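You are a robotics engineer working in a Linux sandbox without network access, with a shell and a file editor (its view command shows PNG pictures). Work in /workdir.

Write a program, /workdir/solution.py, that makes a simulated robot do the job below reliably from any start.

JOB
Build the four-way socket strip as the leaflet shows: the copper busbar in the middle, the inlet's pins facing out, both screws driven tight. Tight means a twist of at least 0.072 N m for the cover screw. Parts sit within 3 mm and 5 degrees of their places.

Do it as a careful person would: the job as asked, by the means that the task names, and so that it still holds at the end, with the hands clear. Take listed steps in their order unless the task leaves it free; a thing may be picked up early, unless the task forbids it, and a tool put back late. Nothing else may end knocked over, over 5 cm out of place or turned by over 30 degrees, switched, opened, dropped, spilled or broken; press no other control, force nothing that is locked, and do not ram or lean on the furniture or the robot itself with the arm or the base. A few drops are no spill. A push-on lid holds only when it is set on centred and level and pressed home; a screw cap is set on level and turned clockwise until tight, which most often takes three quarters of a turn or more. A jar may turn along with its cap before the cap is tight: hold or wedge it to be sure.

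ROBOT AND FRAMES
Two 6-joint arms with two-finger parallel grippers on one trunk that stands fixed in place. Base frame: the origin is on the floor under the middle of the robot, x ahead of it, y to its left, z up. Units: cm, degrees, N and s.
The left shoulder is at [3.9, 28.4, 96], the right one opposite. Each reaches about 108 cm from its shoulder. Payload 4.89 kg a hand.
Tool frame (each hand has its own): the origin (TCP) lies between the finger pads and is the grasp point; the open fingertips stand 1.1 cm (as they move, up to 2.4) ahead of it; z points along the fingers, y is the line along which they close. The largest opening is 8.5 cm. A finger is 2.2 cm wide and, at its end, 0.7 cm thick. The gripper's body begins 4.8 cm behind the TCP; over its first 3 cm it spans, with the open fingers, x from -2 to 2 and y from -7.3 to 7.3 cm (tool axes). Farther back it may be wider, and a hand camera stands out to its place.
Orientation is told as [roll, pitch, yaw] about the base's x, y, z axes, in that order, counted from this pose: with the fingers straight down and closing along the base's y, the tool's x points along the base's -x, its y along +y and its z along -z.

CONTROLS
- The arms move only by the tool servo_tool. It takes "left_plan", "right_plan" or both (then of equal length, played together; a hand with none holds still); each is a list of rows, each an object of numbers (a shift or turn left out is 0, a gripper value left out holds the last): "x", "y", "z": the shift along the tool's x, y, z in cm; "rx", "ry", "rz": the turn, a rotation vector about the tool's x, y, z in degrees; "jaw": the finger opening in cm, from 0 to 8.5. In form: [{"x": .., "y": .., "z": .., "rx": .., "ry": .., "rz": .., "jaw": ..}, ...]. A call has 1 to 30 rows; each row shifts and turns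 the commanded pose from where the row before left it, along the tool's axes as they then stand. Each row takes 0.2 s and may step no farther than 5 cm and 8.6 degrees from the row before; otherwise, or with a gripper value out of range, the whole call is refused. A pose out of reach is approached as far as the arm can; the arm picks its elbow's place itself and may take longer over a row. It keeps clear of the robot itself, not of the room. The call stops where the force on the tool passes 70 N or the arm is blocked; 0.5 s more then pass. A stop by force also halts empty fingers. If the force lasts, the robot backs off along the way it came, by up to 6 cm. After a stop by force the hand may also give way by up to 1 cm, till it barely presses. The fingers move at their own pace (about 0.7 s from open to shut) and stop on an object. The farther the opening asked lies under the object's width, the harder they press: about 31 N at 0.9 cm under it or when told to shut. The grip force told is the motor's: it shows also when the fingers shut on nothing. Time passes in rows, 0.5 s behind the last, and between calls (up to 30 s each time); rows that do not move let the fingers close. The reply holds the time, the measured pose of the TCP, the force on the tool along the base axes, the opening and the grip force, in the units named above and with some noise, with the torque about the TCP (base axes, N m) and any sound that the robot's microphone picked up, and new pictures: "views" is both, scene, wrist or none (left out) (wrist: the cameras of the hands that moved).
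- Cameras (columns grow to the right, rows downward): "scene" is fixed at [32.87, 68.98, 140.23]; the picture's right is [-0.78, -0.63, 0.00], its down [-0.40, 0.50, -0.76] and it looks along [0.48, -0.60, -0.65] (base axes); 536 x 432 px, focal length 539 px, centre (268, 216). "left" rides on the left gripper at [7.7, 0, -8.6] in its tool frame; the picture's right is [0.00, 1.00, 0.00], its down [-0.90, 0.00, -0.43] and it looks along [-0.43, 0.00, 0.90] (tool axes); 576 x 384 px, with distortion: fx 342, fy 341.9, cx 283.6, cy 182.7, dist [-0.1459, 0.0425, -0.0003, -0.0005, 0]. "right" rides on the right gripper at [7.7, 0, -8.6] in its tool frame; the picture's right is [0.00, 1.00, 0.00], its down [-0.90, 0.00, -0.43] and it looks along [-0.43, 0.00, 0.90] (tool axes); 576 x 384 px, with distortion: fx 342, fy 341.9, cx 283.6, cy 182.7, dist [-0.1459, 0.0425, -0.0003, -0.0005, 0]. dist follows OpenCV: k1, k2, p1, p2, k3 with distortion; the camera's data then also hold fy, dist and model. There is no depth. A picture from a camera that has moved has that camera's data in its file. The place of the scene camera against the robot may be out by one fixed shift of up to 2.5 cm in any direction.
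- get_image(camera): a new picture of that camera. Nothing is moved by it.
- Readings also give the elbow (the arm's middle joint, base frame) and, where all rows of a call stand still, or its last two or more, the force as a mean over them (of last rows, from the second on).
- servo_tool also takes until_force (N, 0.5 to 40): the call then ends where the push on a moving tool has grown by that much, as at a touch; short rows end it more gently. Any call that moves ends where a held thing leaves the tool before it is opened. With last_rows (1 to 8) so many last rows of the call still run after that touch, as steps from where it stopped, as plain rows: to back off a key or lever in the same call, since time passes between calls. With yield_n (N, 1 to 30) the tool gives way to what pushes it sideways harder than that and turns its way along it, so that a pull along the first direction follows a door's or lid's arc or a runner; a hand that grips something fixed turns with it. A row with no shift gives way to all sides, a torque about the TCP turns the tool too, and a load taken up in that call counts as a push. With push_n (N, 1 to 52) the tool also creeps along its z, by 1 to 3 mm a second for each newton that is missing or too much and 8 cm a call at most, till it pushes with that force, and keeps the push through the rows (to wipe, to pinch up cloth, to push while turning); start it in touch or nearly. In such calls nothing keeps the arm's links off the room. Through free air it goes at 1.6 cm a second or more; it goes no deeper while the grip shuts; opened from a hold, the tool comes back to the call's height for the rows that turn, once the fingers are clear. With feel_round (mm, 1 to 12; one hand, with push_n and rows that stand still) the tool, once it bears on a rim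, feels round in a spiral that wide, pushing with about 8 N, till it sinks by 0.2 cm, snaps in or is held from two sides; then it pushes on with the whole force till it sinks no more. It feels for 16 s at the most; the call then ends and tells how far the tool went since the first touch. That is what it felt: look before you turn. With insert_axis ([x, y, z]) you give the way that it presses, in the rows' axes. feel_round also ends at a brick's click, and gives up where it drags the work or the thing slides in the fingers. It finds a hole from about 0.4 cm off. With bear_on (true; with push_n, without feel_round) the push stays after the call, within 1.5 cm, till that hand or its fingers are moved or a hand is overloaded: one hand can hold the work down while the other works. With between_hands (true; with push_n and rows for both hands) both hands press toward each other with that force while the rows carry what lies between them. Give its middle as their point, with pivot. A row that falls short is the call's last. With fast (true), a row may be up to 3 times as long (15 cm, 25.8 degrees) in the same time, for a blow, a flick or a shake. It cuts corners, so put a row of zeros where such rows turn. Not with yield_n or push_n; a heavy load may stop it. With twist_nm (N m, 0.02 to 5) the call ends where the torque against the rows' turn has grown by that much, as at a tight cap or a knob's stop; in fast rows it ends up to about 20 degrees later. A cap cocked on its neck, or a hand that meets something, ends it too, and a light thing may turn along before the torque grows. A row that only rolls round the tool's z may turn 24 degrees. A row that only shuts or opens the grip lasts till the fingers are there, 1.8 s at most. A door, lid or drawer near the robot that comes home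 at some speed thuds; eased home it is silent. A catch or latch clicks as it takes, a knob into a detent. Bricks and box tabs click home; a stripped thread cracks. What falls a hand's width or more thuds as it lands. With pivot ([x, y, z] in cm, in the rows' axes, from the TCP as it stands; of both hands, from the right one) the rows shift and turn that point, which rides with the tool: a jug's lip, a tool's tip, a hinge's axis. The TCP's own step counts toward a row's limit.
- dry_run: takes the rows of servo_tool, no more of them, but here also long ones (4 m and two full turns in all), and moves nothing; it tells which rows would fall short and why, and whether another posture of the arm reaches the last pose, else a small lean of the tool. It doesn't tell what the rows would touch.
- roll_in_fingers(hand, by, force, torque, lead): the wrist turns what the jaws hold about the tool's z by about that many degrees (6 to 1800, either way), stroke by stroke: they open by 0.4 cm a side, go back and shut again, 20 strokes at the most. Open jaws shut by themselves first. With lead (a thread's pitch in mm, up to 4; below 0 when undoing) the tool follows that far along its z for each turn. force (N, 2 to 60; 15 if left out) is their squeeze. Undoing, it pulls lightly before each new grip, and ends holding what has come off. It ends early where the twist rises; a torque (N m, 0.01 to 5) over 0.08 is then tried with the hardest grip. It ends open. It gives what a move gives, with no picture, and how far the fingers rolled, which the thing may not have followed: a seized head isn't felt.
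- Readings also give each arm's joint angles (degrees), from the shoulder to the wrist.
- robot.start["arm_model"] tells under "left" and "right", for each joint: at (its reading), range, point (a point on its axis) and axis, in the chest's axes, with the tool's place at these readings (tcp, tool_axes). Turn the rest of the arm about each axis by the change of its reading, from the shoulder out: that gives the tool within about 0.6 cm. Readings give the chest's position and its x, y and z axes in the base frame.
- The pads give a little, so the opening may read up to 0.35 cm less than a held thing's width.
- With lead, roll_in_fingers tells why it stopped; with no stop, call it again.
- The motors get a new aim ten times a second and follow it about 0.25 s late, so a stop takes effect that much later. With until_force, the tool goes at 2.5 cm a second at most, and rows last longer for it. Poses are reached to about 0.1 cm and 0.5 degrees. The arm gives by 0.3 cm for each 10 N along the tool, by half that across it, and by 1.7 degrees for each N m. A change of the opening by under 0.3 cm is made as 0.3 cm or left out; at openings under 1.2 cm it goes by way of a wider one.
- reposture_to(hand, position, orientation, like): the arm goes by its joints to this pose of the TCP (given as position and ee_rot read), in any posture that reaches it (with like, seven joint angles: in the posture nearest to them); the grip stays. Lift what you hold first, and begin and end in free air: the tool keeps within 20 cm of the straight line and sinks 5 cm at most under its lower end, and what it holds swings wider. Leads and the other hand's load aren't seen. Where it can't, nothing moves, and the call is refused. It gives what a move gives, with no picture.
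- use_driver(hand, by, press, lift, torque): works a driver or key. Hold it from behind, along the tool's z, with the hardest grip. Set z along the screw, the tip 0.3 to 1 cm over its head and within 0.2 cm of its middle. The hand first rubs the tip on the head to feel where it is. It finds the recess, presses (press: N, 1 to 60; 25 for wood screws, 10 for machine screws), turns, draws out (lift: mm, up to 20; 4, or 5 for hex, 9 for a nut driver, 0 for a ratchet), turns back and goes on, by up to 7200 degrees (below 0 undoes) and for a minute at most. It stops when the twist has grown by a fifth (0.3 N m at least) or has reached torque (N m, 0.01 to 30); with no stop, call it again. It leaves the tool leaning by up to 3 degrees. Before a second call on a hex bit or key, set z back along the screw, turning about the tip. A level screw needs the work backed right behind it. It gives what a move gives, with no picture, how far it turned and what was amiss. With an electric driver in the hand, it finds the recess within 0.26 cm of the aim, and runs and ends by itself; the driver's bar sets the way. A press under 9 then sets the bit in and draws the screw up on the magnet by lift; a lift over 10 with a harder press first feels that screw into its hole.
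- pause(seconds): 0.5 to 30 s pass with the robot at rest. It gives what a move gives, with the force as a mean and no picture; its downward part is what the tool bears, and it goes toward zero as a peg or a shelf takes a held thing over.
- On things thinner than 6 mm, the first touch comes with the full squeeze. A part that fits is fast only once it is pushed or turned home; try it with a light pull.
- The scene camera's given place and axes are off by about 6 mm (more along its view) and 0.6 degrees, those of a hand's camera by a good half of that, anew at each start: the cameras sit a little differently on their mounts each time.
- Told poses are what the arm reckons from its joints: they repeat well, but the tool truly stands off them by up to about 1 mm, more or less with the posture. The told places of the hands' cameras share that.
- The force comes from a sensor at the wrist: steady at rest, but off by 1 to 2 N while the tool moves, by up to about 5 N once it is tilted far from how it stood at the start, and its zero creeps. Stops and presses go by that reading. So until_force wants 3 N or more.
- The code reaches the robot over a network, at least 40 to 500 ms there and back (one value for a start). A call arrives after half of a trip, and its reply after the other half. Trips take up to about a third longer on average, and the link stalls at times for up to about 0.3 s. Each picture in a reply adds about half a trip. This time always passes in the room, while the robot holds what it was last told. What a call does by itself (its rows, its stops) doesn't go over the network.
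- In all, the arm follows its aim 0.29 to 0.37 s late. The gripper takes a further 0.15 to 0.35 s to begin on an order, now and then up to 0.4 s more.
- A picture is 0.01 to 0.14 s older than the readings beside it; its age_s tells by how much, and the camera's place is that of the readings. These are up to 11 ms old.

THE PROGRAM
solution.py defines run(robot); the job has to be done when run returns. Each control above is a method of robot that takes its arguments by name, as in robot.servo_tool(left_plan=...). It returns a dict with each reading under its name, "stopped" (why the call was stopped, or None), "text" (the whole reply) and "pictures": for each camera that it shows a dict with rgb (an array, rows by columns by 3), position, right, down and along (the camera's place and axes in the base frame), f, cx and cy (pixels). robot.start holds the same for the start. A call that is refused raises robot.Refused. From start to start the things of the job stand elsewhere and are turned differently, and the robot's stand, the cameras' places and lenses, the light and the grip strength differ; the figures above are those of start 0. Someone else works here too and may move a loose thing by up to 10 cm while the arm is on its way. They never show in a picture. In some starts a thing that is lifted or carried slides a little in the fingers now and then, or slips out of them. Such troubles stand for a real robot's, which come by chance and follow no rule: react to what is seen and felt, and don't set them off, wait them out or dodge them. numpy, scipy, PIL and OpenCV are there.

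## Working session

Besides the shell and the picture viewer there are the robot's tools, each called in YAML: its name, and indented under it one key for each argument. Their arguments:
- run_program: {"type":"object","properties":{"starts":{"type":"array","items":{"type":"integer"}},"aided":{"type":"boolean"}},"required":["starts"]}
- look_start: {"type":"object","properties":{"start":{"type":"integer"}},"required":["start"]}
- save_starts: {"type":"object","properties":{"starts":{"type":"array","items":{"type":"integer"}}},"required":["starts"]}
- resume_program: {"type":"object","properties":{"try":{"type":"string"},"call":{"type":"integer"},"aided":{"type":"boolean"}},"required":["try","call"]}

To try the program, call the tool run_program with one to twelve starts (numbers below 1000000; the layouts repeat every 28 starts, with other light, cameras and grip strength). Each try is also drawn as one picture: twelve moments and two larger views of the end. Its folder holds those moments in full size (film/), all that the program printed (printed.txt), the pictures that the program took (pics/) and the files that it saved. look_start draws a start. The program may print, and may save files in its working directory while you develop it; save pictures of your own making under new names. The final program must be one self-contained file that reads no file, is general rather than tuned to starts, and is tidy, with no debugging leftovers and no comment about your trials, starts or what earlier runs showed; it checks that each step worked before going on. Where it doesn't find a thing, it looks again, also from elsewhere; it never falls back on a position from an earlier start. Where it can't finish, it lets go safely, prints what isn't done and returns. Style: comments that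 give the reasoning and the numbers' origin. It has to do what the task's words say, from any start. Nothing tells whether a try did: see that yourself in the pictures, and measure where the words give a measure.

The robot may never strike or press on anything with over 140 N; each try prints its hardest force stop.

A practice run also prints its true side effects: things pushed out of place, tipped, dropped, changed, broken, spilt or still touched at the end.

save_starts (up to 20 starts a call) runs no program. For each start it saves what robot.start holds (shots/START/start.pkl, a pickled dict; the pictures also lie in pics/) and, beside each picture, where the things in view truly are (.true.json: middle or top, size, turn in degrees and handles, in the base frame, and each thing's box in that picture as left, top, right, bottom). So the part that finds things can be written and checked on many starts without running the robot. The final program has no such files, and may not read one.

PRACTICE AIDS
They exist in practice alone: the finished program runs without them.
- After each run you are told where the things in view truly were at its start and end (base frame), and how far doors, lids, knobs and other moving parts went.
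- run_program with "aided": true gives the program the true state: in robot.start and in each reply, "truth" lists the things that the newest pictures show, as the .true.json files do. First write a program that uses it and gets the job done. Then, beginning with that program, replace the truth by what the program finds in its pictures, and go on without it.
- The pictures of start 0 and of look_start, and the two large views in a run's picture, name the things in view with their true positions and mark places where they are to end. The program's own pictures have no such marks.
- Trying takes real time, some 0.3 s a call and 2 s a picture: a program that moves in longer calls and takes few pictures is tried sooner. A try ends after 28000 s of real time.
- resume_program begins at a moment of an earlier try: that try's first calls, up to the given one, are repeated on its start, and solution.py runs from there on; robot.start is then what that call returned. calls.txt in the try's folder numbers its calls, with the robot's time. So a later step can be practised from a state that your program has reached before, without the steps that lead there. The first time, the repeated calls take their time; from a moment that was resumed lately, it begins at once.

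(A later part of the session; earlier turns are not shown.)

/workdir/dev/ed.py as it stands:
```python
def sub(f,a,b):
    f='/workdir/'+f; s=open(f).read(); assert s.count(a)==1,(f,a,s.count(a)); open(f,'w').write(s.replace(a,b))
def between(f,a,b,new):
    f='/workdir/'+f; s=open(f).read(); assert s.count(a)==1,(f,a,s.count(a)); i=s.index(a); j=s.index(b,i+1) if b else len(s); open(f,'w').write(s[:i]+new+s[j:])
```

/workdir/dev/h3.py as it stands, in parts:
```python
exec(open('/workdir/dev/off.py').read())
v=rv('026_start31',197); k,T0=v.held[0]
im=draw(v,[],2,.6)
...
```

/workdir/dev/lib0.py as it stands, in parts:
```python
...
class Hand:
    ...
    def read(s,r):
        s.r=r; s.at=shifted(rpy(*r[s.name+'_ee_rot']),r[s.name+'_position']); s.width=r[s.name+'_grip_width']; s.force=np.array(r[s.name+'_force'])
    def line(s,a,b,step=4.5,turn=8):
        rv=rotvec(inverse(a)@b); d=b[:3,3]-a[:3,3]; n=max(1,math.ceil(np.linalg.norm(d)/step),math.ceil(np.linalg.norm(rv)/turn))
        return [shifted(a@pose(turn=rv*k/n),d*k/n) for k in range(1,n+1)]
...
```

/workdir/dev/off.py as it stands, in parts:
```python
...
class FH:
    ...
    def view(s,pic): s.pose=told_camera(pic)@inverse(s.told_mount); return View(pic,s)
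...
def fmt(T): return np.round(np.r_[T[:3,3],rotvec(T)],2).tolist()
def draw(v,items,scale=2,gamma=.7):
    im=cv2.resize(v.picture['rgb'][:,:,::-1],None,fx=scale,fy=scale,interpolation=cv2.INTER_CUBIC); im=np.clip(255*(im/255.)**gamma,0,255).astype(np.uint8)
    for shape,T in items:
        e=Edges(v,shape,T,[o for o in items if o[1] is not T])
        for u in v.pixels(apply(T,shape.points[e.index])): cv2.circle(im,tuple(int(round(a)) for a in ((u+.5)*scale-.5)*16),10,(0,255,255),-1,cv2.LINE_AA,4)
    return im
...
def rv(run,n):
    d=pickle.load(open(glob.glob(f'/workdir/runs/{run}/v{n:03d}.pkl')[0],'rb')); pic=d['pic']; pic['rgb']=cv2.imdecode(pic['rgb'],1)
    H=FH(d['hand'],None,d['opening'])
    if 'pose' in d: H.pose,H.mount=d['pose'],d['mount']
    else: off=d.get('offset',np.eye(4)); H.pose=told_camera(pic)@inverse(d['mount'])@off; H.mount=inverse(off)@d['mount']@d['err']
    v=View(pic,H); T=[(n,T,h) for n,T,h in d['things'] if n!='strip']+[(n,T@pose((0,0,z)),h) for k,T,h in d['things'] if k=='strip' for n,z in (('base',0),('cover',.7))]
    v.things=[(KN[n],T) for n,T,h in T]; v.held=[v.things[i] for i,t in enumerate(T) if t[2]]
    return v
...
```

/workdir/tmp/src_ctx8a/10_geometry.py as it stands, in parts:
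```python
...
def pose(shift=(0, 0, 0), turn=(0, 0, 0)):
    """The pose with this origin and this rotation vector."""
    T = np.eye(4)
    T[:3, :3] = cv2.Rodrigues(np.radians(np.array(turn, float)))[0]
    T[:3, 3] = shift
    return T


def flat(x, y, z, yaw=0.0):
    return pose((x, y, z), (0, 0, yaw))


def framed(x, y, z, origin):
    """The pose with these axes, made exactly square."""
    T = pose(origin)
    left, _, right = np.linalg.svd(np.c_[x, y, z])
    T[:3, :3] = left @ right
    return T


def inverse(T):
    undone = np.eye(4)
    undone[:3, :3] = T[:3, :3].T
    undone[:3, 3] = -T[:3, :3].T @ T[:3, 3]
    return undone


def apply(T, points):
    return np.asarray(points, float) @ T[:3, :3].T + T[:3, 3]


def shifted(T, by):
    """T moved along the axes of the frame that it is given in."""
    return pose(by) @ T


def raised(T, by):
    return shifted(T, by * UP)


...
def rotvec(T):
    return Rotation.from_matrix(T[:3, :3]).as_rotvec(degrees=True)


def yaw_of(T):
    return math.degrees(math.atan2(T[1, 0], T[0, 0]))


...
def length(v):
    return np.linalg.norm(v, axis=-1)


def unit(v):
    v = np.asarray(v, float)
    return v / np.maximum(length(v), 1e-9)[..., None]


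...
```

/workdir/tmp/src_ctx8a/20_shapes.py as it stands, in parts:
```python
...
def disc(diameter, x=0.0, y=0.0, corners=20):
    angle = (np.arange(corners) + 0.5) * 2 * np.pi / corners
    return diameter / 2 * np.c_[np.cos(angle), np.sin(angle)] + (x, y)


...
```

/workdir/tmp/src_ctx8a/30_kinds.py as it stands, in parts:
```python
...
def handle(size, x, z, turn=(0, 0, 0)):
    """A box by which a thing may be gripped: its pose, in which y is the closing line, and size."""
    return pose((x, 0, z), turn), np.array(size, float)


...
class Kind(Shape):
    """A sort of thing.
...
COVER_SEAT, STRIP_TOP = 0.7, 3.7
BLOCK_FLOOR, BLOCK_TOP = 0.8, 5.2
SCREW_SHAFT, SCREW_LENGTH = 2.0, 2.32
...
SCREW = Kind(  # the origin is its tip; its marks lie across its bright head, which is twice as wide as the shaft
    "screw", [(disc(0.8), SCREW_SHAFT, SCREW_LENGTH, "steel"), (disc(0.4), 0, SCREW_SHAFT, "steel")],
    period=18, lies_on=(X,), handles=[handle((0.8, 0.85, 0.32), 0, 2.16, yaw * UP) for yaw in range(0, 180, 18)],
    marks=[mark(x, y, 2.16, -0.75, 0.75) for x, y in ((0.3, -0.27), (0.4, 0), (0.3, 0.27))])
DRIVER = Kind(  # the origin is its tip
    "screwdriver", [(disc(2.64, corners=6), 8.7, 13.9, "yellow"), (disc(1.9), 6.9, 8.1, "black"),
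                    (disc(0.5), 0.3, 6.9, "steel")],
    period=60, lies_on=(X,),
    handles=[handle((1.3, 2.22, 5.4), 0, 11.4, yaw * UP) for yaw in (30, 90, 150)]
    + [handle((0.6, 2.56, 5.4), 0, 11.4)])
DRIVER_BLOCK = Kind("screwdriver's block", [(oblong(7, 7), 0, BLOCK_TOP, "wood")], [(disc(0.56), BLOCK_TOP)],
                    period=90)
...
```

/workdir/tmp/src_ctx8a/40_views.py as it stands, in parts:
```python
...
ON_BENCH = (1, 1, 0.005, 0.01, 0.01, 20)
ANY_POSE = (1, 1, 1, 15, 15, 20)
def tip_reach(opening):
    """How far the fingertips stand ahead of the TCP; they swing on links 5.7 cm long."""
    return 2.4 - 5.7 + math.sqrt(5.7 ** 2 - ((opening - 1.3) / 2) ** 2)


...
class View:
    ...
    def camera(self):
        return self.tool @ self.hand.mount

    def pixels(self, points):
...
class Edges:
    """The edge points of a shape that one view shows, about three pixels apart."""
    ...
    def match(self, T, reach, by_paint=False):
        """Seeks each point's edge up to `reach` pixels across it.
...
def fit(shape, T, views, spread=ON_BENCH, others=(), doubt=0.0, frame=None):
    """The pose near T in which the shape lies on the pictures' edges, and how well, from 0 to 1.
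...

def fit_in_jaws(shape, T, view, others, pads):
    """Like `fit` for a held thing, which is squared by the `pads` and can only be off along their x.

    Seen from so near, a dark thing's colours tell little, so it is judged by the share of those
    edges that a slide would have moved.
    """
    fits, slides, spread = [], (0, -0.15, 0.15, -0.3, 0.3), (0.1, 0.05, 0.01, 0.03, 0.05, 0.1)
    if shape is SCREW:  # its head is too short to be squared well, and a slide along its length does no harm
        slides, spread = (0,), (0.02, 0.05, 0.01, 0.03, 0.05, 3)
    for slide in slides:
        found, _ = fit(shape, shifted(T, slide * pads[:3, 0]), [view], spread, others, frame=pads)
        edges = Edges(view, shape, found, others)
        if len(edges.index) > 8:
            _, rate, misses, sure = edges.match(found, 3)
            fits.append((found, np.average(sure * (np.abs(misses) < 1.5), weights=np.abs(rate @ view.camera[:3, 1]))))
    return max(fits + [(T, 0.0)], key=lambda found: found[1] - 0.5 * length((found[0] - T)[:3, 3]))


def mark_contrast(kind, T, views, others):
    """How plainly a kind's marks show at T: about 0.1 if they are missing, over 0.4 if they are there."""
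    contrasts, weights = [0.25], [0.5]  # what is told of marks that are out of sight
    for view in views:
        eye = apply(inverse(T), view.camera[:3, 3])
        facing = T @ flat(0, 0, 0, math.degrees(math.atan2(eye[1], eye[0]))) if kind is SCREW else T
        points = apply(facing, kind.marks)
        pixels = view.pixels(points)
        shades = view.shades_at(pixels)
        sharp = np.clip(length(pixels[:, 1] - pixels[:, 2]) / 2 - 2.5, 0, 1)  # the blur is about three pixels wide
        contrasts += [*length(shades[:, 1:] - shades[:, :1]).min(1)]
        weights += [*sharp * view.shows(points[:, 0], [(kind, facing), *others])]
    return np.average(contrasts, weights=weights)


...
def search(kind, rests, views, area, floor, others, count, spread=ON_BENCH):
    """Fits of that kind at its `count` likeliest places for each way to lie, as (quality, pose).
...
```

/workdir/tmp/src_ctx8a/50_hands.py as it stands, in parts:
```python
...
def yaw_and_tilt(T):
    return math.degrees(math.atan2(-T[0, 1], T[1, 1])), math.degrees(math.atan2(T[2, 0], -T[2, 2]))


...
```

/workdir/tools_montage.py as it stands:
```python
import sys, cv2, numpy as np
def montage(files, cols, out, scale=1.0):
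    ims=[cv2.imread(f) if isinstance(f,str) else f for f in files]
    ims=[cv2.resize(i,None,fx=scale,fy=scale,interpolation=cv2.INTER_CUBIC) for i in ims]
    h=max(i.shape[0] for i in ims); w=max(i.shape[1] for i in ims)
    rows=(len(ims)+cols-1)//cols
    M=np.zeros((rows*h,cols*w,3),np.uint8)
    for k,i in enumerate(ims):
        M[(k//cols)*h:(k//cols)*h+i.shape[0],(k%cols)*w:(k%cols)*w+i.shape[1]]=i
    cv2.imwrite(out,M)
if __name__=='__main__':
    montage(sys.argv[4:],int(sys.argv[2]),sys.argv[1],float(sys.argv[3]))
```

View /workdir/tmp/a.png

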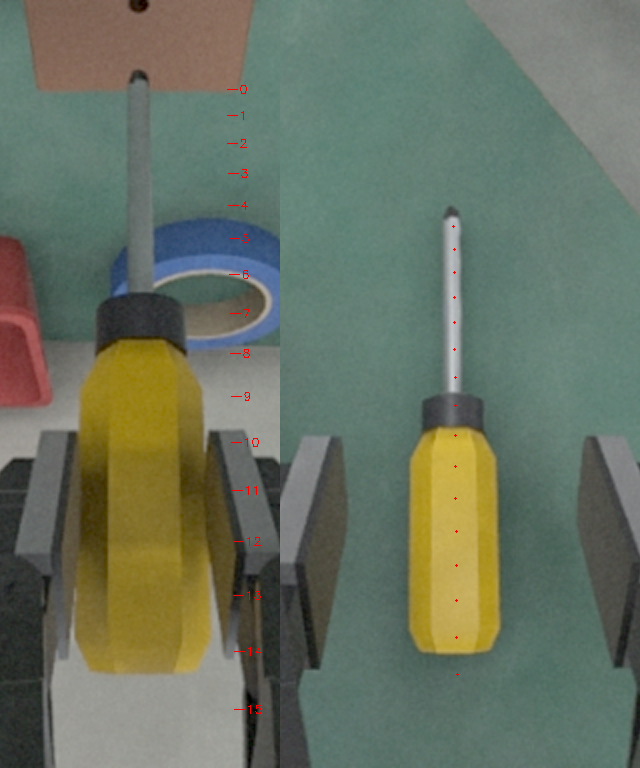

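```bash
cd /workdir && export OMP_NUM_THREADS=1 OPENBLAS_NUM_THREADS=1 && cat > dev/h4.py <<'E'
exec(open('/workdir/dev/off.py').read())
def rect(v,T,k=48):
    eye=apply(inverse(T),v.camera[:3,3]); a=unit(np.cross(UP,eye))
    z,s=np.meshgrid(np.arange(-1.5,15.5,1/k),np.arange(-1.7,1.7,1/k))
    im=cv2.remap(v.picture['rgb'][:,:,::-1],v.pixels(apply(T,z[...,None]*UP+s[...,None]*a)).astype(np.float32),None,cv2.INTER_CUBIC)
    im=np.clip(255*(im/255.)**.7,0,255).astype(np.uint8)
    for q in np.arange(-1,15.1,.5):
        x=int((q+1.5)*k); cv2.line(im,(x,0),(x,10 if q%1==0 else 5),(0,0,255))
        if q%1==0: cv2.putText(im,f'{q:.0f}',(x-5,22),0,.35,(0,0,255))
    print(np.round(eye,1)); return im
ims=[]
v=rv('026_start31',195); T=[T for k,T in v.things if k is DRIVER][0]; ims.append(rect(v,T))
v=rv('026_start31',197); ims.append(rect(v,v.held[0][1]))
for n in (146,147):
    v=rv('026_start50',n); T=[T for k,T in v.things if k is DRIVER_BLOCK][0]; T,q=fit(DRIVER_BLOCK,T,[rv('026_start50',m) for m in (146,147,148)],ON_BENCH,[x for x in v.things if x[0] is DRIVER],0); ims.append(rect(v,raised(T,.8)))
cv2.imwrite('tmp/a.png',np.vstack(ims))
E
python3 dev/h4.py
```

```text
[-17.7  -0.4   4.1]
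[-13.1  -0.3  14.6]
[ 7.4  4.7 25.4]
[-7.7  4.1 25.4]
```

View /workdir/tmp/a.png

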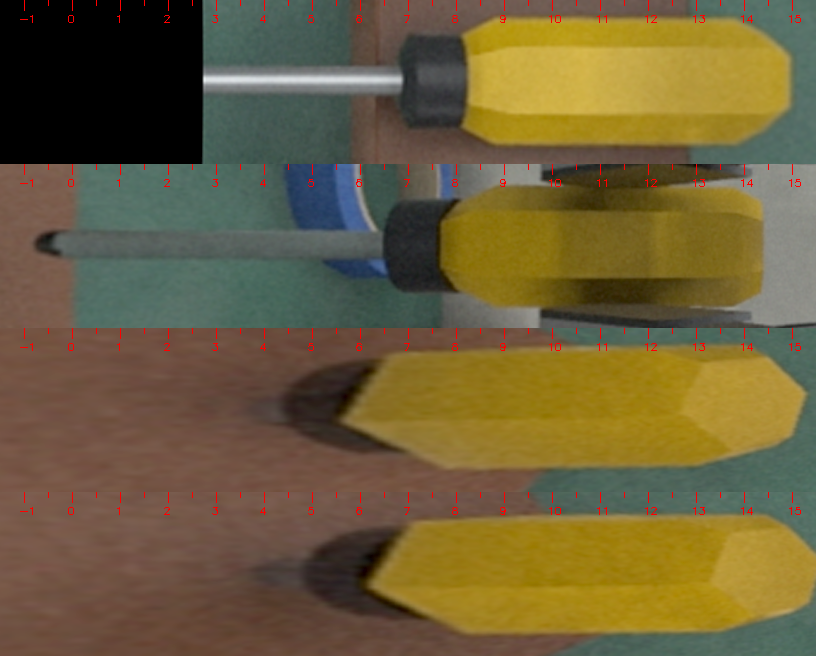

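```bash
cd /workdir && export OMP_NUM_THREADS=1 OPENBLAS_NUM_THREADS=1 && cat > dev/m1.py <<'E'
exec(open('/workdir/dev/off.py').read())
cases=[]
for r,ns in (('50',(146,147,148)),('37',(157,158,159)),('34',(150,151,152))):
    vs=[rv('026_start'+r,n) for n in ns]; v=vs[0]
    B=[T for k,T in v.things if k is DRIVER_BLOCK][0]; D=[T for k,T in v.things if k is DRIVER][0]
    B,q=fit(DRIVER_BLOCK,B,vs,ON_BENCH,[(DRIVER,D)],0); D=flat(*B[:3,3]+.8*UP,yaw_of(D))
    cases.append((vs,D,(.1,.1,.005,.7,.7,10),[(DRIVER_BLOCK,B)]))
for ns in ((195,),(196,)):
    vs=[rv('026_start31',n) for n in ns]; D=[T for k,T in vs[0].things if k is DRIVER][0]; cases.append((vs,D,ON_BENCH,[]))
def model(p):
    return Kind('d',[(disc(p['d'],corners=6),p['z2'],p['z3'],'yellow'),(disc(p['de'],corners=6),p['z3'],p['z4'],'yellow'),(disc(p['dc']),p['z0'],p['z1'],'black'),(disc(p['ds']),p['t'],p['z0'],'steel')],period=60,lies_on=(X,))
def score(p,show=False):
    K=model(p); s=[]
    for vs,D,sp,o in cases:
        T,q=fit(K,D,vs,sp,o,0); T,q=fit(K,T,vs,sp,o,0); sc=[]
        for v in vs:
            e=Edges(v,K,T,o); _,rate,m,sure=e.match(T,3); sc.append(np.mean(sure*np.exp(-.5*(m/.9)**2)))
        s.append(np.mean(sc))
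        if show: print(round(q,2),fmt(inverse(D)@T))
    return np.mean(s)
p=dict(d=2.64,de=2.1,dc=1.9,ds=.5,z0=6.9,z1=8.1,z2=8.8,z3=13.7,z4=14.3,t=0)
best=score(p,True)
for st in (.15,.15,.07,.07):
    for k in p:
        for sg in (-1,1):
            while True:
                q={**p,k:round(p[k]+sg*st*(.5 if k[0]=='d' else 1),3)}; s=score(q)
                if s>best+.001: p,best=q,s
                else: break
    print(p,round(best,3))
score(p,True)
E
time python3 dev/m1.py
```

```text
0.47 [0.0, -0.02, 0.0, 0.48, -0.77, -0.0]
0.48 [-0.07, 0.0, -0.0, 0.3, 0.26, -1.61]
0.43 [0.01, -0.0, 0.0, 0.24, 0.54, -0.66]
0.51 [-0.0, 0.07, 0.04, 0.4, 0.0, -0.0]
0.59 [0.01, -0.05, 0.06, 0.1, -0.0, -0.01]
{'d': 2.715, 'de': 2.1, 'dc': 1.975, 'ds': 0.35, 'z0': 6.9, 'z1': 7.95, 'z2': 8.8, 'z3': 13.7, 'z4': 14.3, 't': 0.15} 0.669
{'d': 2.715, 'de': 2.025, 'dc': 1.975, 'ds': 0.35, 'z0': 6.9, 'z1': 7.95, 'z2': 8.8, 'z3': 13.7, 'z4': 14.3, 't': 0.3} 0.672
{'d': 2.68, 'de': 2.06, 'dc': 1.975, 'ds': 0.35, 'z0': 6.83, 'z1': 7.95, 'z2': 8.73, 'z3': 13.77, 'z4': 14.3, 't': 0.3} 0.69
{'d': 2.68, 'de': 2.06, 'dc': 1.94, 'ds': 0.35, 'z0': 6.83, 'z1': 7.95, 'z2': 8.73, 'z3': 13.77, 'z4': 14.3, 't': 0.3} 0.693
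0.52 [0.02, 0.02, 0.0, 0.64, -0.84, -0.27]
0.54 [0.03, -0.0, -0.0, 0.33, -0.16, -1.58]
0.49 [0.01, 0.01, 0.0, 0.27, 0.53, -0.32]
0.61 [0.0, -0.07, 0.11, -0.37, -0.0, 0.0]
0.65 [0.01, 0.01, 0.11, 0.39, 0.0, -0.04]
real	0m25.868s
user	0m25.272s
sys	0m0.259s
```

```bash
cd /workdir && grep -h -E "drove" runs/026_start50/log.txt runs/026_start37/log.txt runs/026_start34/log.txt | cut -c1-90; grep -h -A9 "=== step 22" runs/026_start50/log.txt | grep -E "touch|settled" | cut -c1-100
```

```text
1534s c554 p142 drove 662.00 [0.03 0.08 1.13 | 0.1 0.5 -66.2] None
1586s c555 p142 drove 777.00 [-0.01 0.09 1.10 | 0.1 0.4 -46.0] None
1633s c556 p142 drove 728.00 [-0.00 0.05 0.82 | -0.1 0.6 -30.3] None
1639s c557 p142 drove 4.00 [0.05 0.03 0.33 | -0.5 0.2 137.5] the twist has grown
1718s c567 p143 drove 521.00 [-0.07 0.12 1.23 | 0.6 1.1 -49.2] None
1768s c568 p143 drove 712.00 [-0.14 0.41 1.01 | 0.2 0.6 -42.1] None
1822s c569 p143 drove 720.00 [-0.20 0.56 0.81 | -0.2 1.2 -43.7] None
1847s c570 p143 drove 207.00 [0.03 0.39 0.29 | -1.3 0.2 97.8] the twist has grown
1855s c571 p143 drove 3.00 [-0.01 0.39 0.29 | -1.1 0.4 83.2] the twist has grown
1584s c600 p153 drove 533.00 [-0.08 0.01 1.27 | 1.0 0.2 127.3] None
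1629s c601 p153 drove 786.00 [0.00 0.04 1.16 | 0.8 0.1 137.5] None
1677s c602 p153 drove 757.00 [-0.05 0.03 0.86 | 0.6 0.0 124.1] None
1689s c603 p153 drove 171.00 [-0.04 -0.03 0.32 | 0.8 -0.1 118.6] the twist has grown
1705s c604 p153 drove 2.00 [-0.02 0.02 0.31 | 0.6 -0.7 18.8] the twist has grown
1788s c614 p154 drove 813.00 [-0.06 -0.05 1.17 | 0.6 -0.2 114.3] None
1835s c615 p154 drove 729.00 [-0.07 -0.02 1.06 | 0.8 0.2 130.1] None
1884s c616 p154 drove 733.00 [-0.07 -0.10 0.29 | 0.7 0.2 115.3] the twist has grown
1901s c617 p154 drove 3.00 [-0.11 0.01 0.28 | -0.4 -0.8 -78.2] the twist has grown
1593s c595 p146 drove 793.00 [-0.02 -0.14 1.22 | 0.3 -0.6 128.4] None
1644s c596 p146 drove 911.00 [0.02 -0.09 1.01 | -0.0 -0.4 148.4] None
1682s c597 p146 drove 596.00 [-0.01 -0.03 0.30 | 0.6 0.6 -66.9] the twist has grown
1690s c598 p146 drove 3.00 [-0.01 -0.05 0.30 | 0.5 0.4 -81.9] the twist has grown
1774s c608 p147 drove 904.00 [-0.20 -0.13 1.18 | -0.7 -0.0 107.9] None
1820s c609 p147 drove 729.00 [-0.10 -0.21 0.96 | -0.8 -0.3 123.4] None
1863s c610 p147 drove 642.00 [-0.08 -0.06 0.29 | 0.8 0.6 -149.5] the twist has grown
1874s c611 p147 drove 3.00 [-0.10 -0.05 0.27 | 0.2 0.1 -72.5] the twist has grown
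1873s c580 p145 settled [0.02 -0.00 0.02 | 0.0 -0.2 0.0]
1878s c581 p145 touch gap 4.13 [0.04 0.06 -4.13 | 0.0 -0.2 0.0] [-1.0, -2.6, 1.9]
1886s c582 p145    >> the right tool went since the first touch: [0.13, -0.05, -4.2]
```

```bash
cd /workdir && export OMP_NUM_THREADS=1 OPENBLAS_NUM_THREADS=1 && cat > dev/h5.py <<'E'
exec(open('/workdir/dev/h4.py').read().split("ims=[]")[0])
K=Kind('d',[(disc(2.66,corners=6),8.75,13.75,'yellow'),(disc(2.06,corners=6),13.75,14.3,'yellow'),(disc(1.94),6.85,8,'black'),(disc(.5),.3,6.85,'steel')],period=60,lies_on=(X,))
vs=[rv('026_start31',n) for n in (192,193,194)]; D=[T for k,T in rv('026_start31',195).things if k is DRIVER][0]
print(fmt(D),D[:3,2]); T,q=fit(K,D,vs,ANY_POSE,[],0); T,q=fit(K,T,vs,ANY_POSE,[],0); print(q,fmt(T),T[:3,2])
cv2.imwrite('tmp/a.png',np.vstack([rect(v,T) for v in vs]))
E
python3 dev/h5.py
```

```text
[83.12, -54.52, 80.34, -2.74, 89.55, 1.7] [1.   0.05 0.01]
0.0 [83.12, -54.52, 80.34, -2.74, 89.55, 1.7] [1.   0.05 0.01]
[-14.6  25.2  -0.7]
[-14.6  18.9 -13. ]
[-14.5  11.4  -1.5]
```

View /workdir/tmp/a.png

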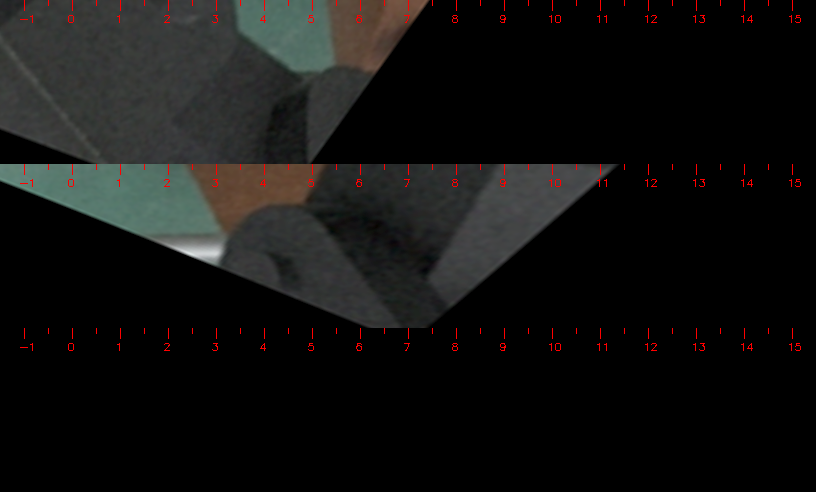

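```bash
cd /workdir && for r in 026_start34 026_start37 026_start50 025_start9 024_start4 026_start48 026_start31; do echo "== $r"; awk '/gripped screwdriver [0-9]/{f=1} f' runs/$r/log.txt | grep -E "touch gap|felt|since the first" | awk '{ $1="";$3=""; print }' | cut -c1-100 | head -9; done
```

```text
== 026_start34
 c620  touch gap -0.09 [-0.02 0.02 0.09 | 0.1 0.1 0.2] [0.4, 0.0, 1.4]
== 026_start37
 c628  touch gap 4.14 [0.02 -0.07 -4.14 | -0.1 -0.3 -0.0] [-2.7, -0.9, 0.5]
 c629  >> the right tool went since the first touch: [0.01, 0.16, -4.2]
 c630  felt -0.08 [0.04 0.11 0.08 | 0.2 -0.1 -0.0] [-2.2, -1.1, 1.2]
== 026_start50
 c581  touch gap 4.13 [0.04 0.06 -4.13 | 0.0 -0.2 0.0] [-1.0, -2.6, 1.9]
 c582  >> the right tool went since the first touch: [0.13, -0.05, -4.2]
 c583  felt -0.08 [-0.13 0.02 0.08 | 0.0 0.1 0.0] [-1.0, -2.1, 2.0]
== 025_start9
== 024_start4
== 026_start48
 c1499  touch gap 5.09 [-0.01 -0.04 -5.09 | 0.0 -0.2 -0.1] [0.5, 0.5, 1.4]
 c1500  >> the right tool went since the first touch: [0.13, -0.17, -0.02]
 c1501  felt 5.08 [-0.10 -0.30 -5.08 | -0.9 -0.0 0.4] [0.3, 0.5, -0.1]
 c1513  touch gap 4.48 [0.07 0.10 -4.48 | 0.1 -0.0 -0.2] [0.2, 0.8, -0.4]
 c1514  >> the right tool went since the first touch: [0.15, 0.07, -4.2]
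 c1515  felt 0.28 [-0.08 0.18 -0.28 | 0.2 -1.1 -0.2] [0.1, 0.4, -0.1]
 c1558  touch gap 0.37 [0.02 0.10 -0.37 | 0.4 -0.1 0.0] [-1.2, 1.2, 2.0]
 c1559  >> the right tool went since the first touch: [0.11, -0.13, 0.05]
 c1560  felt 0.39 [-0.09 0.04 -0.38 | -0.1 0.4 -0.1] [-2.2, 2.8, 3.2]
== 026_start31
 c638  touch gap 4.74 [-0.06 -0.04 -4.74 | -0.1 0.2 -0.3] [-0.2, 0.0, 3.6]
 c639  >> the right tool went since the first touch: [-0.31, 0.2, -4.21]
 c640  felt 0.54 [0.30 0.13 -0.54 | 0.1 -1.6 0.1] [-1.0, 0.6, 1.4]
 c654  touch gap 0.58 [0.01 -0.04 -0.58 | -0.3 0.0 0.1] [-2.4, 2.1, 3.3]
 c655  >> the right tool went since the first touch: [-0.19, 0.03, 0.01]
 c656  felt 0.59 [0.18 -0.01 -0.59 | 0.2 -0.6 -0.1] [-0.3, -1.3, 2.9]
 c668  touch gap 4.55 [0.06 0.12 -4.55 | 0.4 -0.3 0.0] [0.8, -0.1, 1.1]
 c669  >> the right tool went since the first touch: [-0.02, -0.27, -1.52]
 c670  felt 2.95 [0.00 -0.15 -2.95 | -0.1 -0.3 0.0] [-1.1, 0.0, 2.3]
```

```bash
cd /workdir && export OMP_NUM_THREADS=1 OPENBLAS_NUM_THREADS=1 && cp -r src tmp/src_ctx9a && cat dev/ed.py && python3 - <<'E'
import sys; sys.path.insert(0,'dev')
from ed import *
sub('src/30_kinds.py','BLOCK_FLOOR, BLOCK_TOP = 0.8, 5.2','BLOCK_FLOOR, BLOCK_TOP = 0.4, 5.2')
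sub('src/30_kinds.py','''    "screwdriver", [(disc(2.64, corners=6), 8.7, 13.9, "yellow"), (disc(1.9), 6.9, 8.1, "black"),
                    (disc(0.5), 0.3, 6.9, "steel")],
    period=60, lies_on=(X,),
    handles=[handle((1.3, 2.22, 5.4), 0, 11.4, yaw * UP) for yaw in (30, 90, 150)]
    + [handle((0.6, 2.56, 5.4), 0, 11.4)])''','''    "screwdriver", [(disc(2.66, corners=6), 9.15, 14.15, "yellow"), (disc(2.06, corners=6), 14.15, 14.7, "yellow"),
                    (disc(1.94), 7.25, 8.35, "black"), (disc(0.5), 0.1, 7.25, "steel")],
    period=60, lies_on=(X,),
    handles=[handle((1.3, 2.22, 5.4), 0, 11.8, yaw * UP) for yaw in (30, 90, 150)]
    + [handle((0.6, 2.56, 5.4), 0, 11.8)])''')
between('src/40_views.py','def fit_in_jaws','def mark_contrast','''def fit_in_jaws(shape, T, view, others, pads):
    """Like `fit` for a held thing. The `pads` square it, but it may be off along their x, or have slid down.

    Seen from so near, a dark thing's colours tell little, so it is judged by its edges alone, and
    most by those that a shift would have moved. One view hardly tells the two kinds of shift apart
    in a small thing, so a slide has to fit clearly better.
    """
    across, down = (0.1, 0.05, 0.01, 0.03, 0.05, 0.1), (0.03, 0.05, 0.1, 0.03, 0.05, 0.1)
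    starts = [(x * X, across) for x in (0, -0.15, 0.15, -0.3, 0.3)]
    starts += [(z * UP, down) for z in np.arange(0.2, min(2.7, np.ptp(shape.hull[:, 2]) - 0.3), 0.2)]
    if shape is SCREW:  # its head is too short to be squared well, and a slide along its length does no harm
        starts = [(np.zeros(3), (0.02, 0.05, 0.01, 0.03, 0.05, 3))]
    fits = [(0.0, T, 0.0)]
    for shift, spread in starts:
        found, _ = fit(shape, shifted(T, pads[:3, :3] @ shift), [view], spread, others, frame=pads)
        edges = Edges(view, shape, found, others)
        if len(edges.index) > 8:
            _, rate, misses, sure = edges.match(found, 3)
            weights = np.abs(rate @ view.camera[:3, 1]) + W0 * length(rate)
            quality = np.average(sure * (np.abs(misses) < 1.5), weights=weights)
            x, _, z = np.abs((found - T)[:3, 3] @ pads[:3, :3])
            fits.append((quality - 0.5 * x - min(0.5 * z, 0.1), found, quality))
    return max(fits, key=lambda found: found[0])[1:]


''')
E
cat > dev/j1.py <<'E'
exec(open('/workdir/dev/off.py').read())
import re
W0=float(sys.argv[1]); only=sys.argv[2:] 
for s in (31,34,37,45,48,50,53):
    L=open(f'/workdir/runs/026_start{s}/log.txt').read().split('\n'); last=None
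    for i,l in enumerate(L):
        m=re.match(r'\S+ c\d+ p(\d+) (gripped|held) ([a-z\' ]+) ([\d.]+) (.*)',l)
        if not m: continue
        if m[2]=='gripped': last=None; continue
        if m[3]=='screw' or only and m[3] not in only: continue
        v=rv(f'026_start{s}',int(m[1])); k,T0=v.held[0]; o=[x for x in v.things if x[1] is not T0]
        if k is DRIVER: T0=T0@pose((0,0,-.4))
        if last is None: last=inverse(v.tool)@T0; pads=pose((0,0,tip_reach(v.hand.opening)-.5),(0,yaw_and_tilt(v.tool)[1],0)); first=last
        T0=v.tool@last; P=v.tool@pads
        T,q=fit_in_jaws(k,T0,v,o,P); last=inverse(v.tool)@T
        d=(T-v.tool@first)[:3,3]@P[:3,:3]
        nxt=[x for x in L[i+1:i+9]]; g=[]
        for x in nxt:
            if ' held ' in x or 'gripped' in x: break
            if 'touch gap' in x or ' felt ' in x: g.append(re.search(r'(gap|felt) (\S+)',x)[2])
            if 'SETBACK' in x: g.append('SB')
        if only or abs(d[2])>.08 or abs(d[0])>.12 or q<.4 or g and (g[-1]=='SB' or float(g[-1])>.1): print(s,m[1],k.name[:7],'old',m[4],m[5][1:6],f'new {q:.2f} x{d[0]:.2f} z{d[2]:.2f}',*g)
E
python3 dev/j1.py 0.3 cover screwdriver | grep -v "^31 \(1[6-9]\|2\)"
```

```text
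def sub(f,a,b):
    f='/workdir/'+f; s=open(f).read(); assert s.count(a)==1,(f,a,s.count(a)); open(f,'w').write(s.replace(a,b))
def between(f,a,b,new):
    f='/workdir/'+f; s=open(f).read(); assert s.count(a)==1,(f,a,s.count(a)); i=s.index(a); j=s.index(b,i+1) if b else len(s); open(f,'w').write(s[:i]+new+s[j:])
31 124 cover old 0.87 -0.00 new 0.87 x-0.00 z0.02 -0.02
31 143 screwdr old 0.59 -0.02 new 0.69 x-0.03 z-0.00
31 144 screwdr old 0.51 0.08  new 0.69 x0.00 z0.08
31 145 screwdr old 0.57 0.21  new 0.69 x0.04 z0.46
31 146 screwdr old 0.56 0.02  new 0.64 x0.05 z0.46 SB
31 147 screwdr old 0.62 0.04  new 0.66 x0.05 z0.45
31 148 screwdr old 0.61 -0.01 new 0.66 x0.03 z0.45 SB
31 149 screwdr old 0.60 0.01  new 0.70 x0.03 z0.45
31 150 screwdr old 0.64 -0.02 new 0.69 x0.04 z0.45 4.74
31 151 screwdr old 0.59 -0.01 new 0.52 x0.19 z0.45
31 152 screwdr old 0.60 0.01  new 0.48 x0.19 z0.45 0.58 0.59
31 153 screwdr old 0.57 0.00  new 0.47 x0.23 z0.45
31 154 screwdr old 0.58 -0.00 new 0.48 x0.23 z0.45 4.55
31 155 screwdr old 0.45 -0.16 new 0.49 x0.03 z0.45
31 156 screwdr old 0.44 -0.01 new 0.48 x0.03 z0.45 5.13 5.11
31 157 screwdr old 0.42 0.02  new 0.46 x0.06 z0.45
31 158 screwdr old 0.42 0.00  new 0.46 x0.06 z0.44 5.08 5.07
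31 159 screwdr old 0.41 0.02  new 0.42 x0.06 z0.44
34 124 cover old 0.91 0.04  new 0.91 x0.04 z-0.00 -0.03
34 146 screwdr old 0.54 0.08  new 0.73 x0.04 z-0.00
34 147 screwdr old 0.56 -0.01 new 0.57 x-0.02 z-0.01
34 148 screwdr old 0.52 0.00  new 0.62 x-0.06 z-0.01
34 149 screwdr old 0.56 0.00  new 0.59 x-0.05 z-0.01 -0.09
37 135 cover old 0.79 -0.01 new 0.87 x-0.04 z0.09 0.01
37 153 screwdr old 0.57 0.03  new 0.73 x0.03 z-0.00
37 154 screwdr old 0.49 -0.02 new 0.52 x-0.06 z-0.01
37 155 screwdr old 0.50 -0.00 new 0.56 x-0.12 z-0.01
37 156 screwdr old 0.48 -0.00 new 0.55 x-0.12 z-0.01 4.14
45 142 cover old 0.88 0.01  new 0.88 x0.01 z0.02 -0.01
48 174 cover old 0.97 0.01  new 0.96 x0.01 z0.02 0.15
48 472 screwdr old 0.54 0.12  new 0.66 x0.12 z-0.00 SB
48 473 screwdr old 0.73 0.17  new 0.66 x0.12 z0.33
48 474 screwdr old 0.71 -0.00 new 0.64 x0.12 z0.33 5.09 5.08
48 475 screwdr old 0.71 -0.03 new 0.69 x0.06 z0.33
48 476 screwdr old 0.70 0.00  new 0.67 x0.07 z0.33 4.48
48 484 screwdr old 0.53 0.00  new 0.48 x0.03 z0.00
48 485 screwdr old 0.69 0.18  new 0.55 x0.17 z-0.00
48 486 screwdr old 0.63 -0.01 new 0.55 x0.17 z-0.00 0.37 0.39
48 487 screwdr old 0.62 0.01  new 0.60 x0.22 z0.00
48 488 screwdr old 0.63 -0.00 new 0.52 x0.22 z0.00 4.57
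48 489 screwdr old 0.62 0.00  new 0.59 x0.23 z0.00
48 490 screwdr old 0.64 0.00  new 0.52 x0.22 z0.00 4.57
48 491 screwdr old 0.46 0.06  new 0.54 x0.26 z0.00
48 492 screwdr old 0.43 0.00  new 0.54 x0.26 z0.00 4.53
48 493 screwdr old 0.46 -0.00 new 0.54 x0.27 z-0.00
48 494 screwdr old 0.45 -0.00 new 0.54 x0.26 z-0.00 5.11 4.50
48 495 screwdr old 0.46 0.01  new 0.50 x0.29 z-0.00
48 496 screwdr old 0.45 -0.00 new 0.43 x0.29 z-0.00 5.08 5.07 SB
48 497 screwdr old 0.44 -0.01 new 0.46 x0.29 z-0.00
48 498 screwdr old 0.44 -0.00 new 0.45 x0.30 z-0.01 5.05 5.02
48 499 screwdr old 0.45 0.02  new 0.48 x0.32 z-0.01
48 500 screwdr old 0.42 -0.00 new 0.43 x0.32 z-0.01 5.04 5.01
48 501 screwdr old 0.41 0.01  new 0.47 x0.32 z-0.01
48 502 screwdr old 0.44 -0.00 new 0.45 x0.32 z-0.01 5.01 4.98 SB
48 503 screwdr old 0.43 0.04  new 0.47 x0.36 z-0.01
48 504 screwdr old 0.43 -0.01 new 0.42 x0.38 z-0.01 4.98 4.94
48 505 screwdr old 0.42 -0.00 new 0.40 x0.35 z-0.01
48 506 screwdr old 0.41 0.01  new 0.43 x0.37 z-0.01 4.96 4.91
48 507 screwdr old 0.45 0.03  new 0.36 x0.38 z-0.01
48 508 screwdr old 0.43 -0.00 new 0.32 x0.38 z-0.01 4.88 4.87 SB
48 509 screwdr old 0.43 0.02  new 0.36 x0.40 z-0.01
48 510 screwdr old 0.42 0.00  new 0.38 x0.35 z-0.01 4.83 4.82
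48 511 screwdr old 0.42 0.02  new 0.36 x0.40 z-0.01
48 512 screwdr old 0.44 -0.01 new 0.36 x0.36 z-0.01 4.82 4.66
48 513 screwdr old 0.44 0.09  new 0.33 x0.43 z-0.01
48 514 screwdr old 0.41 -0.00 new 0.32 x0.46 z-0.01 4.67 4.55 SB
48 515 screwdr old 0.38 0.08  new 0.32 x0.52 z-0.01
48 516 screwdr old 0.38 -0.01 new 0.36 x0.61 z-0.01 4.53 4.35
48 517 screwdr old 0.40 0.09  new 0.34 x0.65 z-0.01
48 518 screwdr old 0.36 0.04  new 0.37 x0.66 z-0.01 4.34 -1.14 SB
48 530 screwdr old 0.47 -0.05 new 0.55 x-0.13 z0.00
48 531 screwdr old 0.46 -0.00 new 0.52 x-0.14 z-0.00 4.70 4.63
48 532 screwdr old 0.47 -0.27 new 0.55 x-0.21 z-0.00 SB
48 533 screwdr old 0.48 -0.29 new 0.54 x-0.23 z0.00 SB
48 534 screwdr old 0.40 -0.15 new 0.55 x-0.22 z0.00
48 535 screwdr old 0.51 -0.14 new 0.53 x-0.21 z0.00 4.61 4.45
48 536 screwdr old 0.54 -0.26 new 0.54 x-0.30 z0.00 SB
48 537 screwdr old 0.52 -0.26 new 0.54 x-0.28 z0.00 SB
48 538 screwdr old 0.53 -0.23 new 0.54 x-0.31 z0.00 SB
48 539 screwdr old 0.58 -0.24 new 0.57 x-0.31 z0.00 SB
48 540 screwdr old 0.52 -0.14 new 0.57 x-0.31 z0.00
48 541 screwdr old 0.54 -0.02 new 0.57 x-0.28 z0.00 4.41 4.31
48 542 screwdr old 0.37 -0.09 new 0.53 x-0.34 z0.00
48 543 screwdr old 0.40 0.02  new 0.55 x-0.33 z-0.00 4.28 4.07
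48 544 screwdr old 0.31 0.05  new 0.44 x-0.37 z-0.00
48 545 screwdr old 0.37 -0.29 new 0.44 x-0.36 z-0.00 SB
48 546 screwdr old 0.31 0.05  new 0.42 x-0.38 z-0.00
48 547 screwdr old 0.27 0.02  new 0.45 x-0.36 z-0.00
50 124 cover old 0.84 -0.04 new 0.92 x-0.04 z0.08 0.00
50 142 screwdr old 0.53 0.06  new 0.65 x-0.00 z-0.00
50 143 screwdr old 0.52 -0.00 new 0.55 x-0.04 z-0.01
50 144 screwdr old 0.52 -0.00 new 0.53 x-0.11 z-0.01
50 145 screwdr old 0.53 -0.00 new 0.57 x-0.11 z-0.01 4.13
53 129 cover old 0.31 -0.02 new 0.87 x0.01 z1.98 SB
53 143 cover old 0.94 -0.03 new 0.93 x-0.03 z0.01 0.29 SB SB
```

```bash
cd /workdir && export OMP_NUM_THREADS=1 OPENBLAS_NUM_THREADS=1 && grep -h drove runs/026_start31/log.txt runs/026_start48/log.txt | grep grown | cut -c1-62 | awk '{print $2,$3,$5,$8}' | tr '\n' ';'; echo; cat > dev/j2.py <<'E'
exec(open('/workdir/dev/off.py').read())
cases={31:(143,144,145,146,150,152,154,156),34:(146,147,148,149),37:(153,154,155,156),48:(472,473,474,476),148:(484,485,486,488,492,496),50:(142,143,144,145),131:(197,198,200,202),248:(530,531,535)}
def f(shape,T,view,others,pads,spread):
    fits=[]
    for z in (0,.25,.5,.75,1):
        found,_=fit(shape,shifted(T,pads[:3,2]*z),[view],spread,others,frame=pads)
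        found,_=fit(shape,found,[view],spread,others,frame=pads)
        e=Edges(view,shape,found,others); _,rate,m,sure=e.match(found,3)
        w=np.abs(unit(rate)@view.camera[:3,1])+.2
        fits.append((np.average(sure*np.exp(-.5*(m/1.2)**2),weights=w),found))
    return max(fits,key=lambda x:x[0])
for s,ns in cases.items():
    first=None
    for n in ns:
        v=rv(f'026_start{s%100}',n); k,T0=v.held[0]; o=[x for x in v.things if x[1] is not T0]
        if first is None: first=inverse(v.tool)@T0@pose((0,0,-.4))
        T0=v.tool@first; P=framed(np.cross(v.tool[:3,1],-UP),v.tool[:3,1],-UP,apply(v.tool,(0,0,1.9)))
        out=[]
        for sp in ((.1,.05,.3,.03,.05,.1),(.05,.05,.3,.3,1,3)):
            q,T=f(k,T0,v,o,P,sp); d=(T-T0)[:3,3]@P[:3,:3]; out.append(f'q{q:.2f} tip {d[0]:5.2f} {d[1]:5.2f} {d[2]:5.2f} r{np.round(rotvec(inverse(P)@T@inverse(T0)@P),1)}')
        print(s,n,*out)
E
python3 dev/j2.py
```

```text
c590 p143 425.00 0.48;c591 p143 3.00 0.48;c601 p144 634.00 0.93;c602 p144 3.00 0.92;c603 p144 3.00 0.92;c604 p144 3.00 0.92;c605 p144 3.00 0.92;c606 p144 3.00 0.91;c1542 p484 584.00 0.69;c1543 p484 2.00 0.69;c1544 p484 2.00 0.69;c1545 p484 2.00 0.69;c1546 p484 2.00 0.69;c1547 p484 3.00 0.68;
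31 143 q0.68 tip  0.03  0.02 -0.08 r[-0.  0. -0.] q0.69 tip  0.06  0.06 -0.03 r[-0.3  0.3 -1.2]
31 144 q0.67 tip  0.06 -0.00  0.01 r[0. 0. 0.] q0.68 tip  0.12 -0.02  0.08 r[0.1 0.6 0.2]
31 145 q0.65 tip  0.12 -0.01  0.37 r[0. 0. 0.] q0.68 tip  0.20 -0.03  0.48 r[ 0.2  0.8 -0.3]
31 146 q0.60 tip  0.11 -0.01  0.38 r[0. 0. 0.] q0.64 tip  0.22 -0.03  0.49 r[ 0.2  0.9 -0. ]
31 150 q0.60 tip  0.12 -0.01  0.35 r[0. 0. 0.] q0.64 tip  0.24 -0.04  0.48 r[0.2 1.1 0. ]
31 152 q0.56 tip  0.26 -0.01  0.18 r[0. 0. 0.] q0.66 tip  0.52 -0.02  0.44 r[0.1 2.4 0.1]
31 154 q0.47 tip  0.19 -0.01  0.51 r[0. 0. 0.] q0.65 tip  0.69 -0.04  0.40 r[0.2 3.1 0.4]
31 156 q0.50 tip  0.23 -0.02 -0.14 r[0. 0. 0.] q0.63 tip  0.55 -0.03  0.10 r[ 0.1  2.6 -0.2]
34 146 q0.74 tip  0.13  0.01 -0.11 r[-0.  0.  0.] q0.73 tip  0.17  0.01 -0.05 r[-0.   0.4  0.3]
34 147 q0.69 tip  0.17  0.01 -0.18 r[-0.  0. -0.] q0.70 tip  0.24  0.01 -0.08 r[-0.1  0.8  0.1]
34 148 q0.71 tip  0.19  0.01 -0.23 r[ 0.  0. -0.] q0.72 tip  0.27  0.01 -0.10 r[-0.   0.9 -0.1]
34 149 q0.66 tip  0.19  0.01 -0.23 r[0. 0. 0.] q0.72 tip  0.29  0.01 -0.10 r[-0.   1.   0.1]
37 153 q0.72 tip  0.08  0.00 -0.08 r[-0.  0. -0.] q0.75 tip  0.14  0.04 -0.04 r[-0.2  0.5 -0.2]
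37 154 q0.66 tip  0.09  0.00 -0.15 r[0. 0. 0.] q0.67 tip  0.17  0.01 -0.07 r[-0.   0.7  0.1]
37 155 q0.69 tip  0.16 -0.00 -0.29 r[-0.  0. -0.] q0.74 tip  0.20 -0.00 -0.12 r[-0.   0.8 -0.1]
37 156 q0.65 tip  0.13 -0.00 -0.23 r[0. 0. 0.] q0.73 tip  0.22 -0.02 -0.12 r[ 0.1  0.9 -0.1]
48 472 q0.67 tip  0.14 -0.01 -0.04 r[0. 0. 0.] q0.69 tip  0.16 -0.04  0.03 r[ 0.2  0.4 -0.6]
48 473 q0.65 tip  0.14 -0.01  0.29 r[0. 0. 0.] q0.65 tip  0.17 -0.02  0.34 r[0.1 0.3 0.2]
48 474 q0.62 tip  0.14 -0.01  0.30 r[0. 0. 0.] q0.63 tip  0.18 -0.03  0.36 r[0.1 0.4 0. ]
48 476 q0.62 tip  0.17 -0.01  0.22 r[0. 0. 0.] q0.64 tip  0.23 -0.02  0.31 r[0.1 0.6 0.1]
148 484 q0.63 tip  0.12  0.01 -0.20 r[-0.  0. -0.] q0.69 tip  0.30  0.04 -0.04 r[-0.2  1.6 -0.5]
148 485 q0.61 tip  0.15  0.00  0.13 r[-0.  0. -0.] q0.69 tip  0.33  0.01  0.30 r[-0.1  1.7 -0.6]
148 486 q0.57 tip  0.14  0.00  0.14 r[-0.  0. -0.] q0.67 tip  0.34  0.01  0.32 r[-0.1  1.8 -0.2]
148 488 q0.56 tip  0.16 -0.01  0.12 r[0. 0. 0.] q0.65 tip  0.34 -0.02  0.29 r[0.1 1.7 0.1]
148 492 q0.54 tip  0.28 -0.02 -0.05 r[0. 0. 0.] q0.62 tip  0.58 -0.06  0.21 r[0.3 2.6 0. ]
148 496 q0.48 tip  0.10 -0.00  0.44 r[ 0.  0. -0.] q0.62 tip  0.63 -0.01  0.14 r[ 0.1  2.7 -0.6]
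50 142 q0.70 tip  0.12  0.01 -0.12 r[-0.  0. -0.] q0.71 tip  0.19  0.02 -0.04 r[-0.1  0.6 -0.1]
50 143 q0.68 tip  0.15 -0.00 -0.17 r[0. 0. 0.] q0.69 tip  0.25 -0.03 -0.07 r[ 0.2  0.9 -0.2]
50 144 q0.65 tip  0.19 -0.00 -0.25 r[0. 0. 0.] q0.69 tip  0.35 -0.02 -0.10 r[0.1 1.5 0.1]
50 145 q0.63 tip  0.21 -0.00 -0.28 r[0. 0. 0.] q0.72 tip  0.33 -0.01 -0.14 r[0.1 1.2 0.1]
131 197 q0.54 tip -0.14 -0.00 -0.08 r[0. 0. 0.] q0.52 tip -0.03 -0.03 -0.09 r[0.2 0.3 0.3]
131 198 q0.53 tip -0.13 -0.01 -0.08 r[0. 0. 0.] q0.50 tip -0.03 -0.04 -0.08 r[0.3 0.1 0.5]
131 200 q0.51 tip -0.07  0.06 -0.11 r[-0.  0.  0.] q0.54 tip  0.01  0.08 -0.11 r[-0.3  0.4  6. ]
131 202 q0.39 tip  0.00  0.12 -0.16 r[-0.  0. -0.] q0.34 tip  0.23  0.16 -0.15 r[-0.4  1.2 -1.5]
248 530 q0.47 tip -0.04 -0.01 -0.14 r[0. 0. 0.] q0.52 tip  0.33  0.00 -0.15 r[-0.   2.  -0.2]
248 531 q0.46 tip -0.03 -0.01 -0.14 r[0. 0. 0.] q0.51 tip  0.33  0.02 -0.16 r[-0.1  2.  -0.3]
248 535 q0.42 tip -0.08 -0.01  0.37 r[ 0.  0. -0.] q0.42 tip -0.19 -0.04  0.33 r[ 0.1 -1.   0.3]
```

```bash
cd /workdir && export OMP_NUM_THREADS=1 OPENBLAS_NUM_THREADS=1 && cat > dev/j3.py <<'E'
exec(open('/workdir/dev/off.py').read())
ims=[]
for s,n in ((34,146),(37,153),(50,142),(34,148),(34,149),(37,156),(50,145)):
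    v=rv(f'026_start{s}',n); k,T0=v.held[0]; T=T0@pose((0,0,-.4))
    u=v.pixels(apply(T,(0,0,4))); sc=5
    im=draw(v,[],sc,.75)
    e=Edges(v,k,T)
    for p in v.pixels(apply(T,k.points[e.index])): cv2.circle(im,tuple(int(a) for a in (p+.5)*sc),1,(0,0,255),-1)
    ims.append(cv2.getRectSubPix(im,(170,480),(float(u[0]*sc),float(u[1]*sc+60))))
cv2.imwrite('tmp/a.png',np.hstack(ims))
E
python3 dev/j3.py
```

```text
(no output)
```

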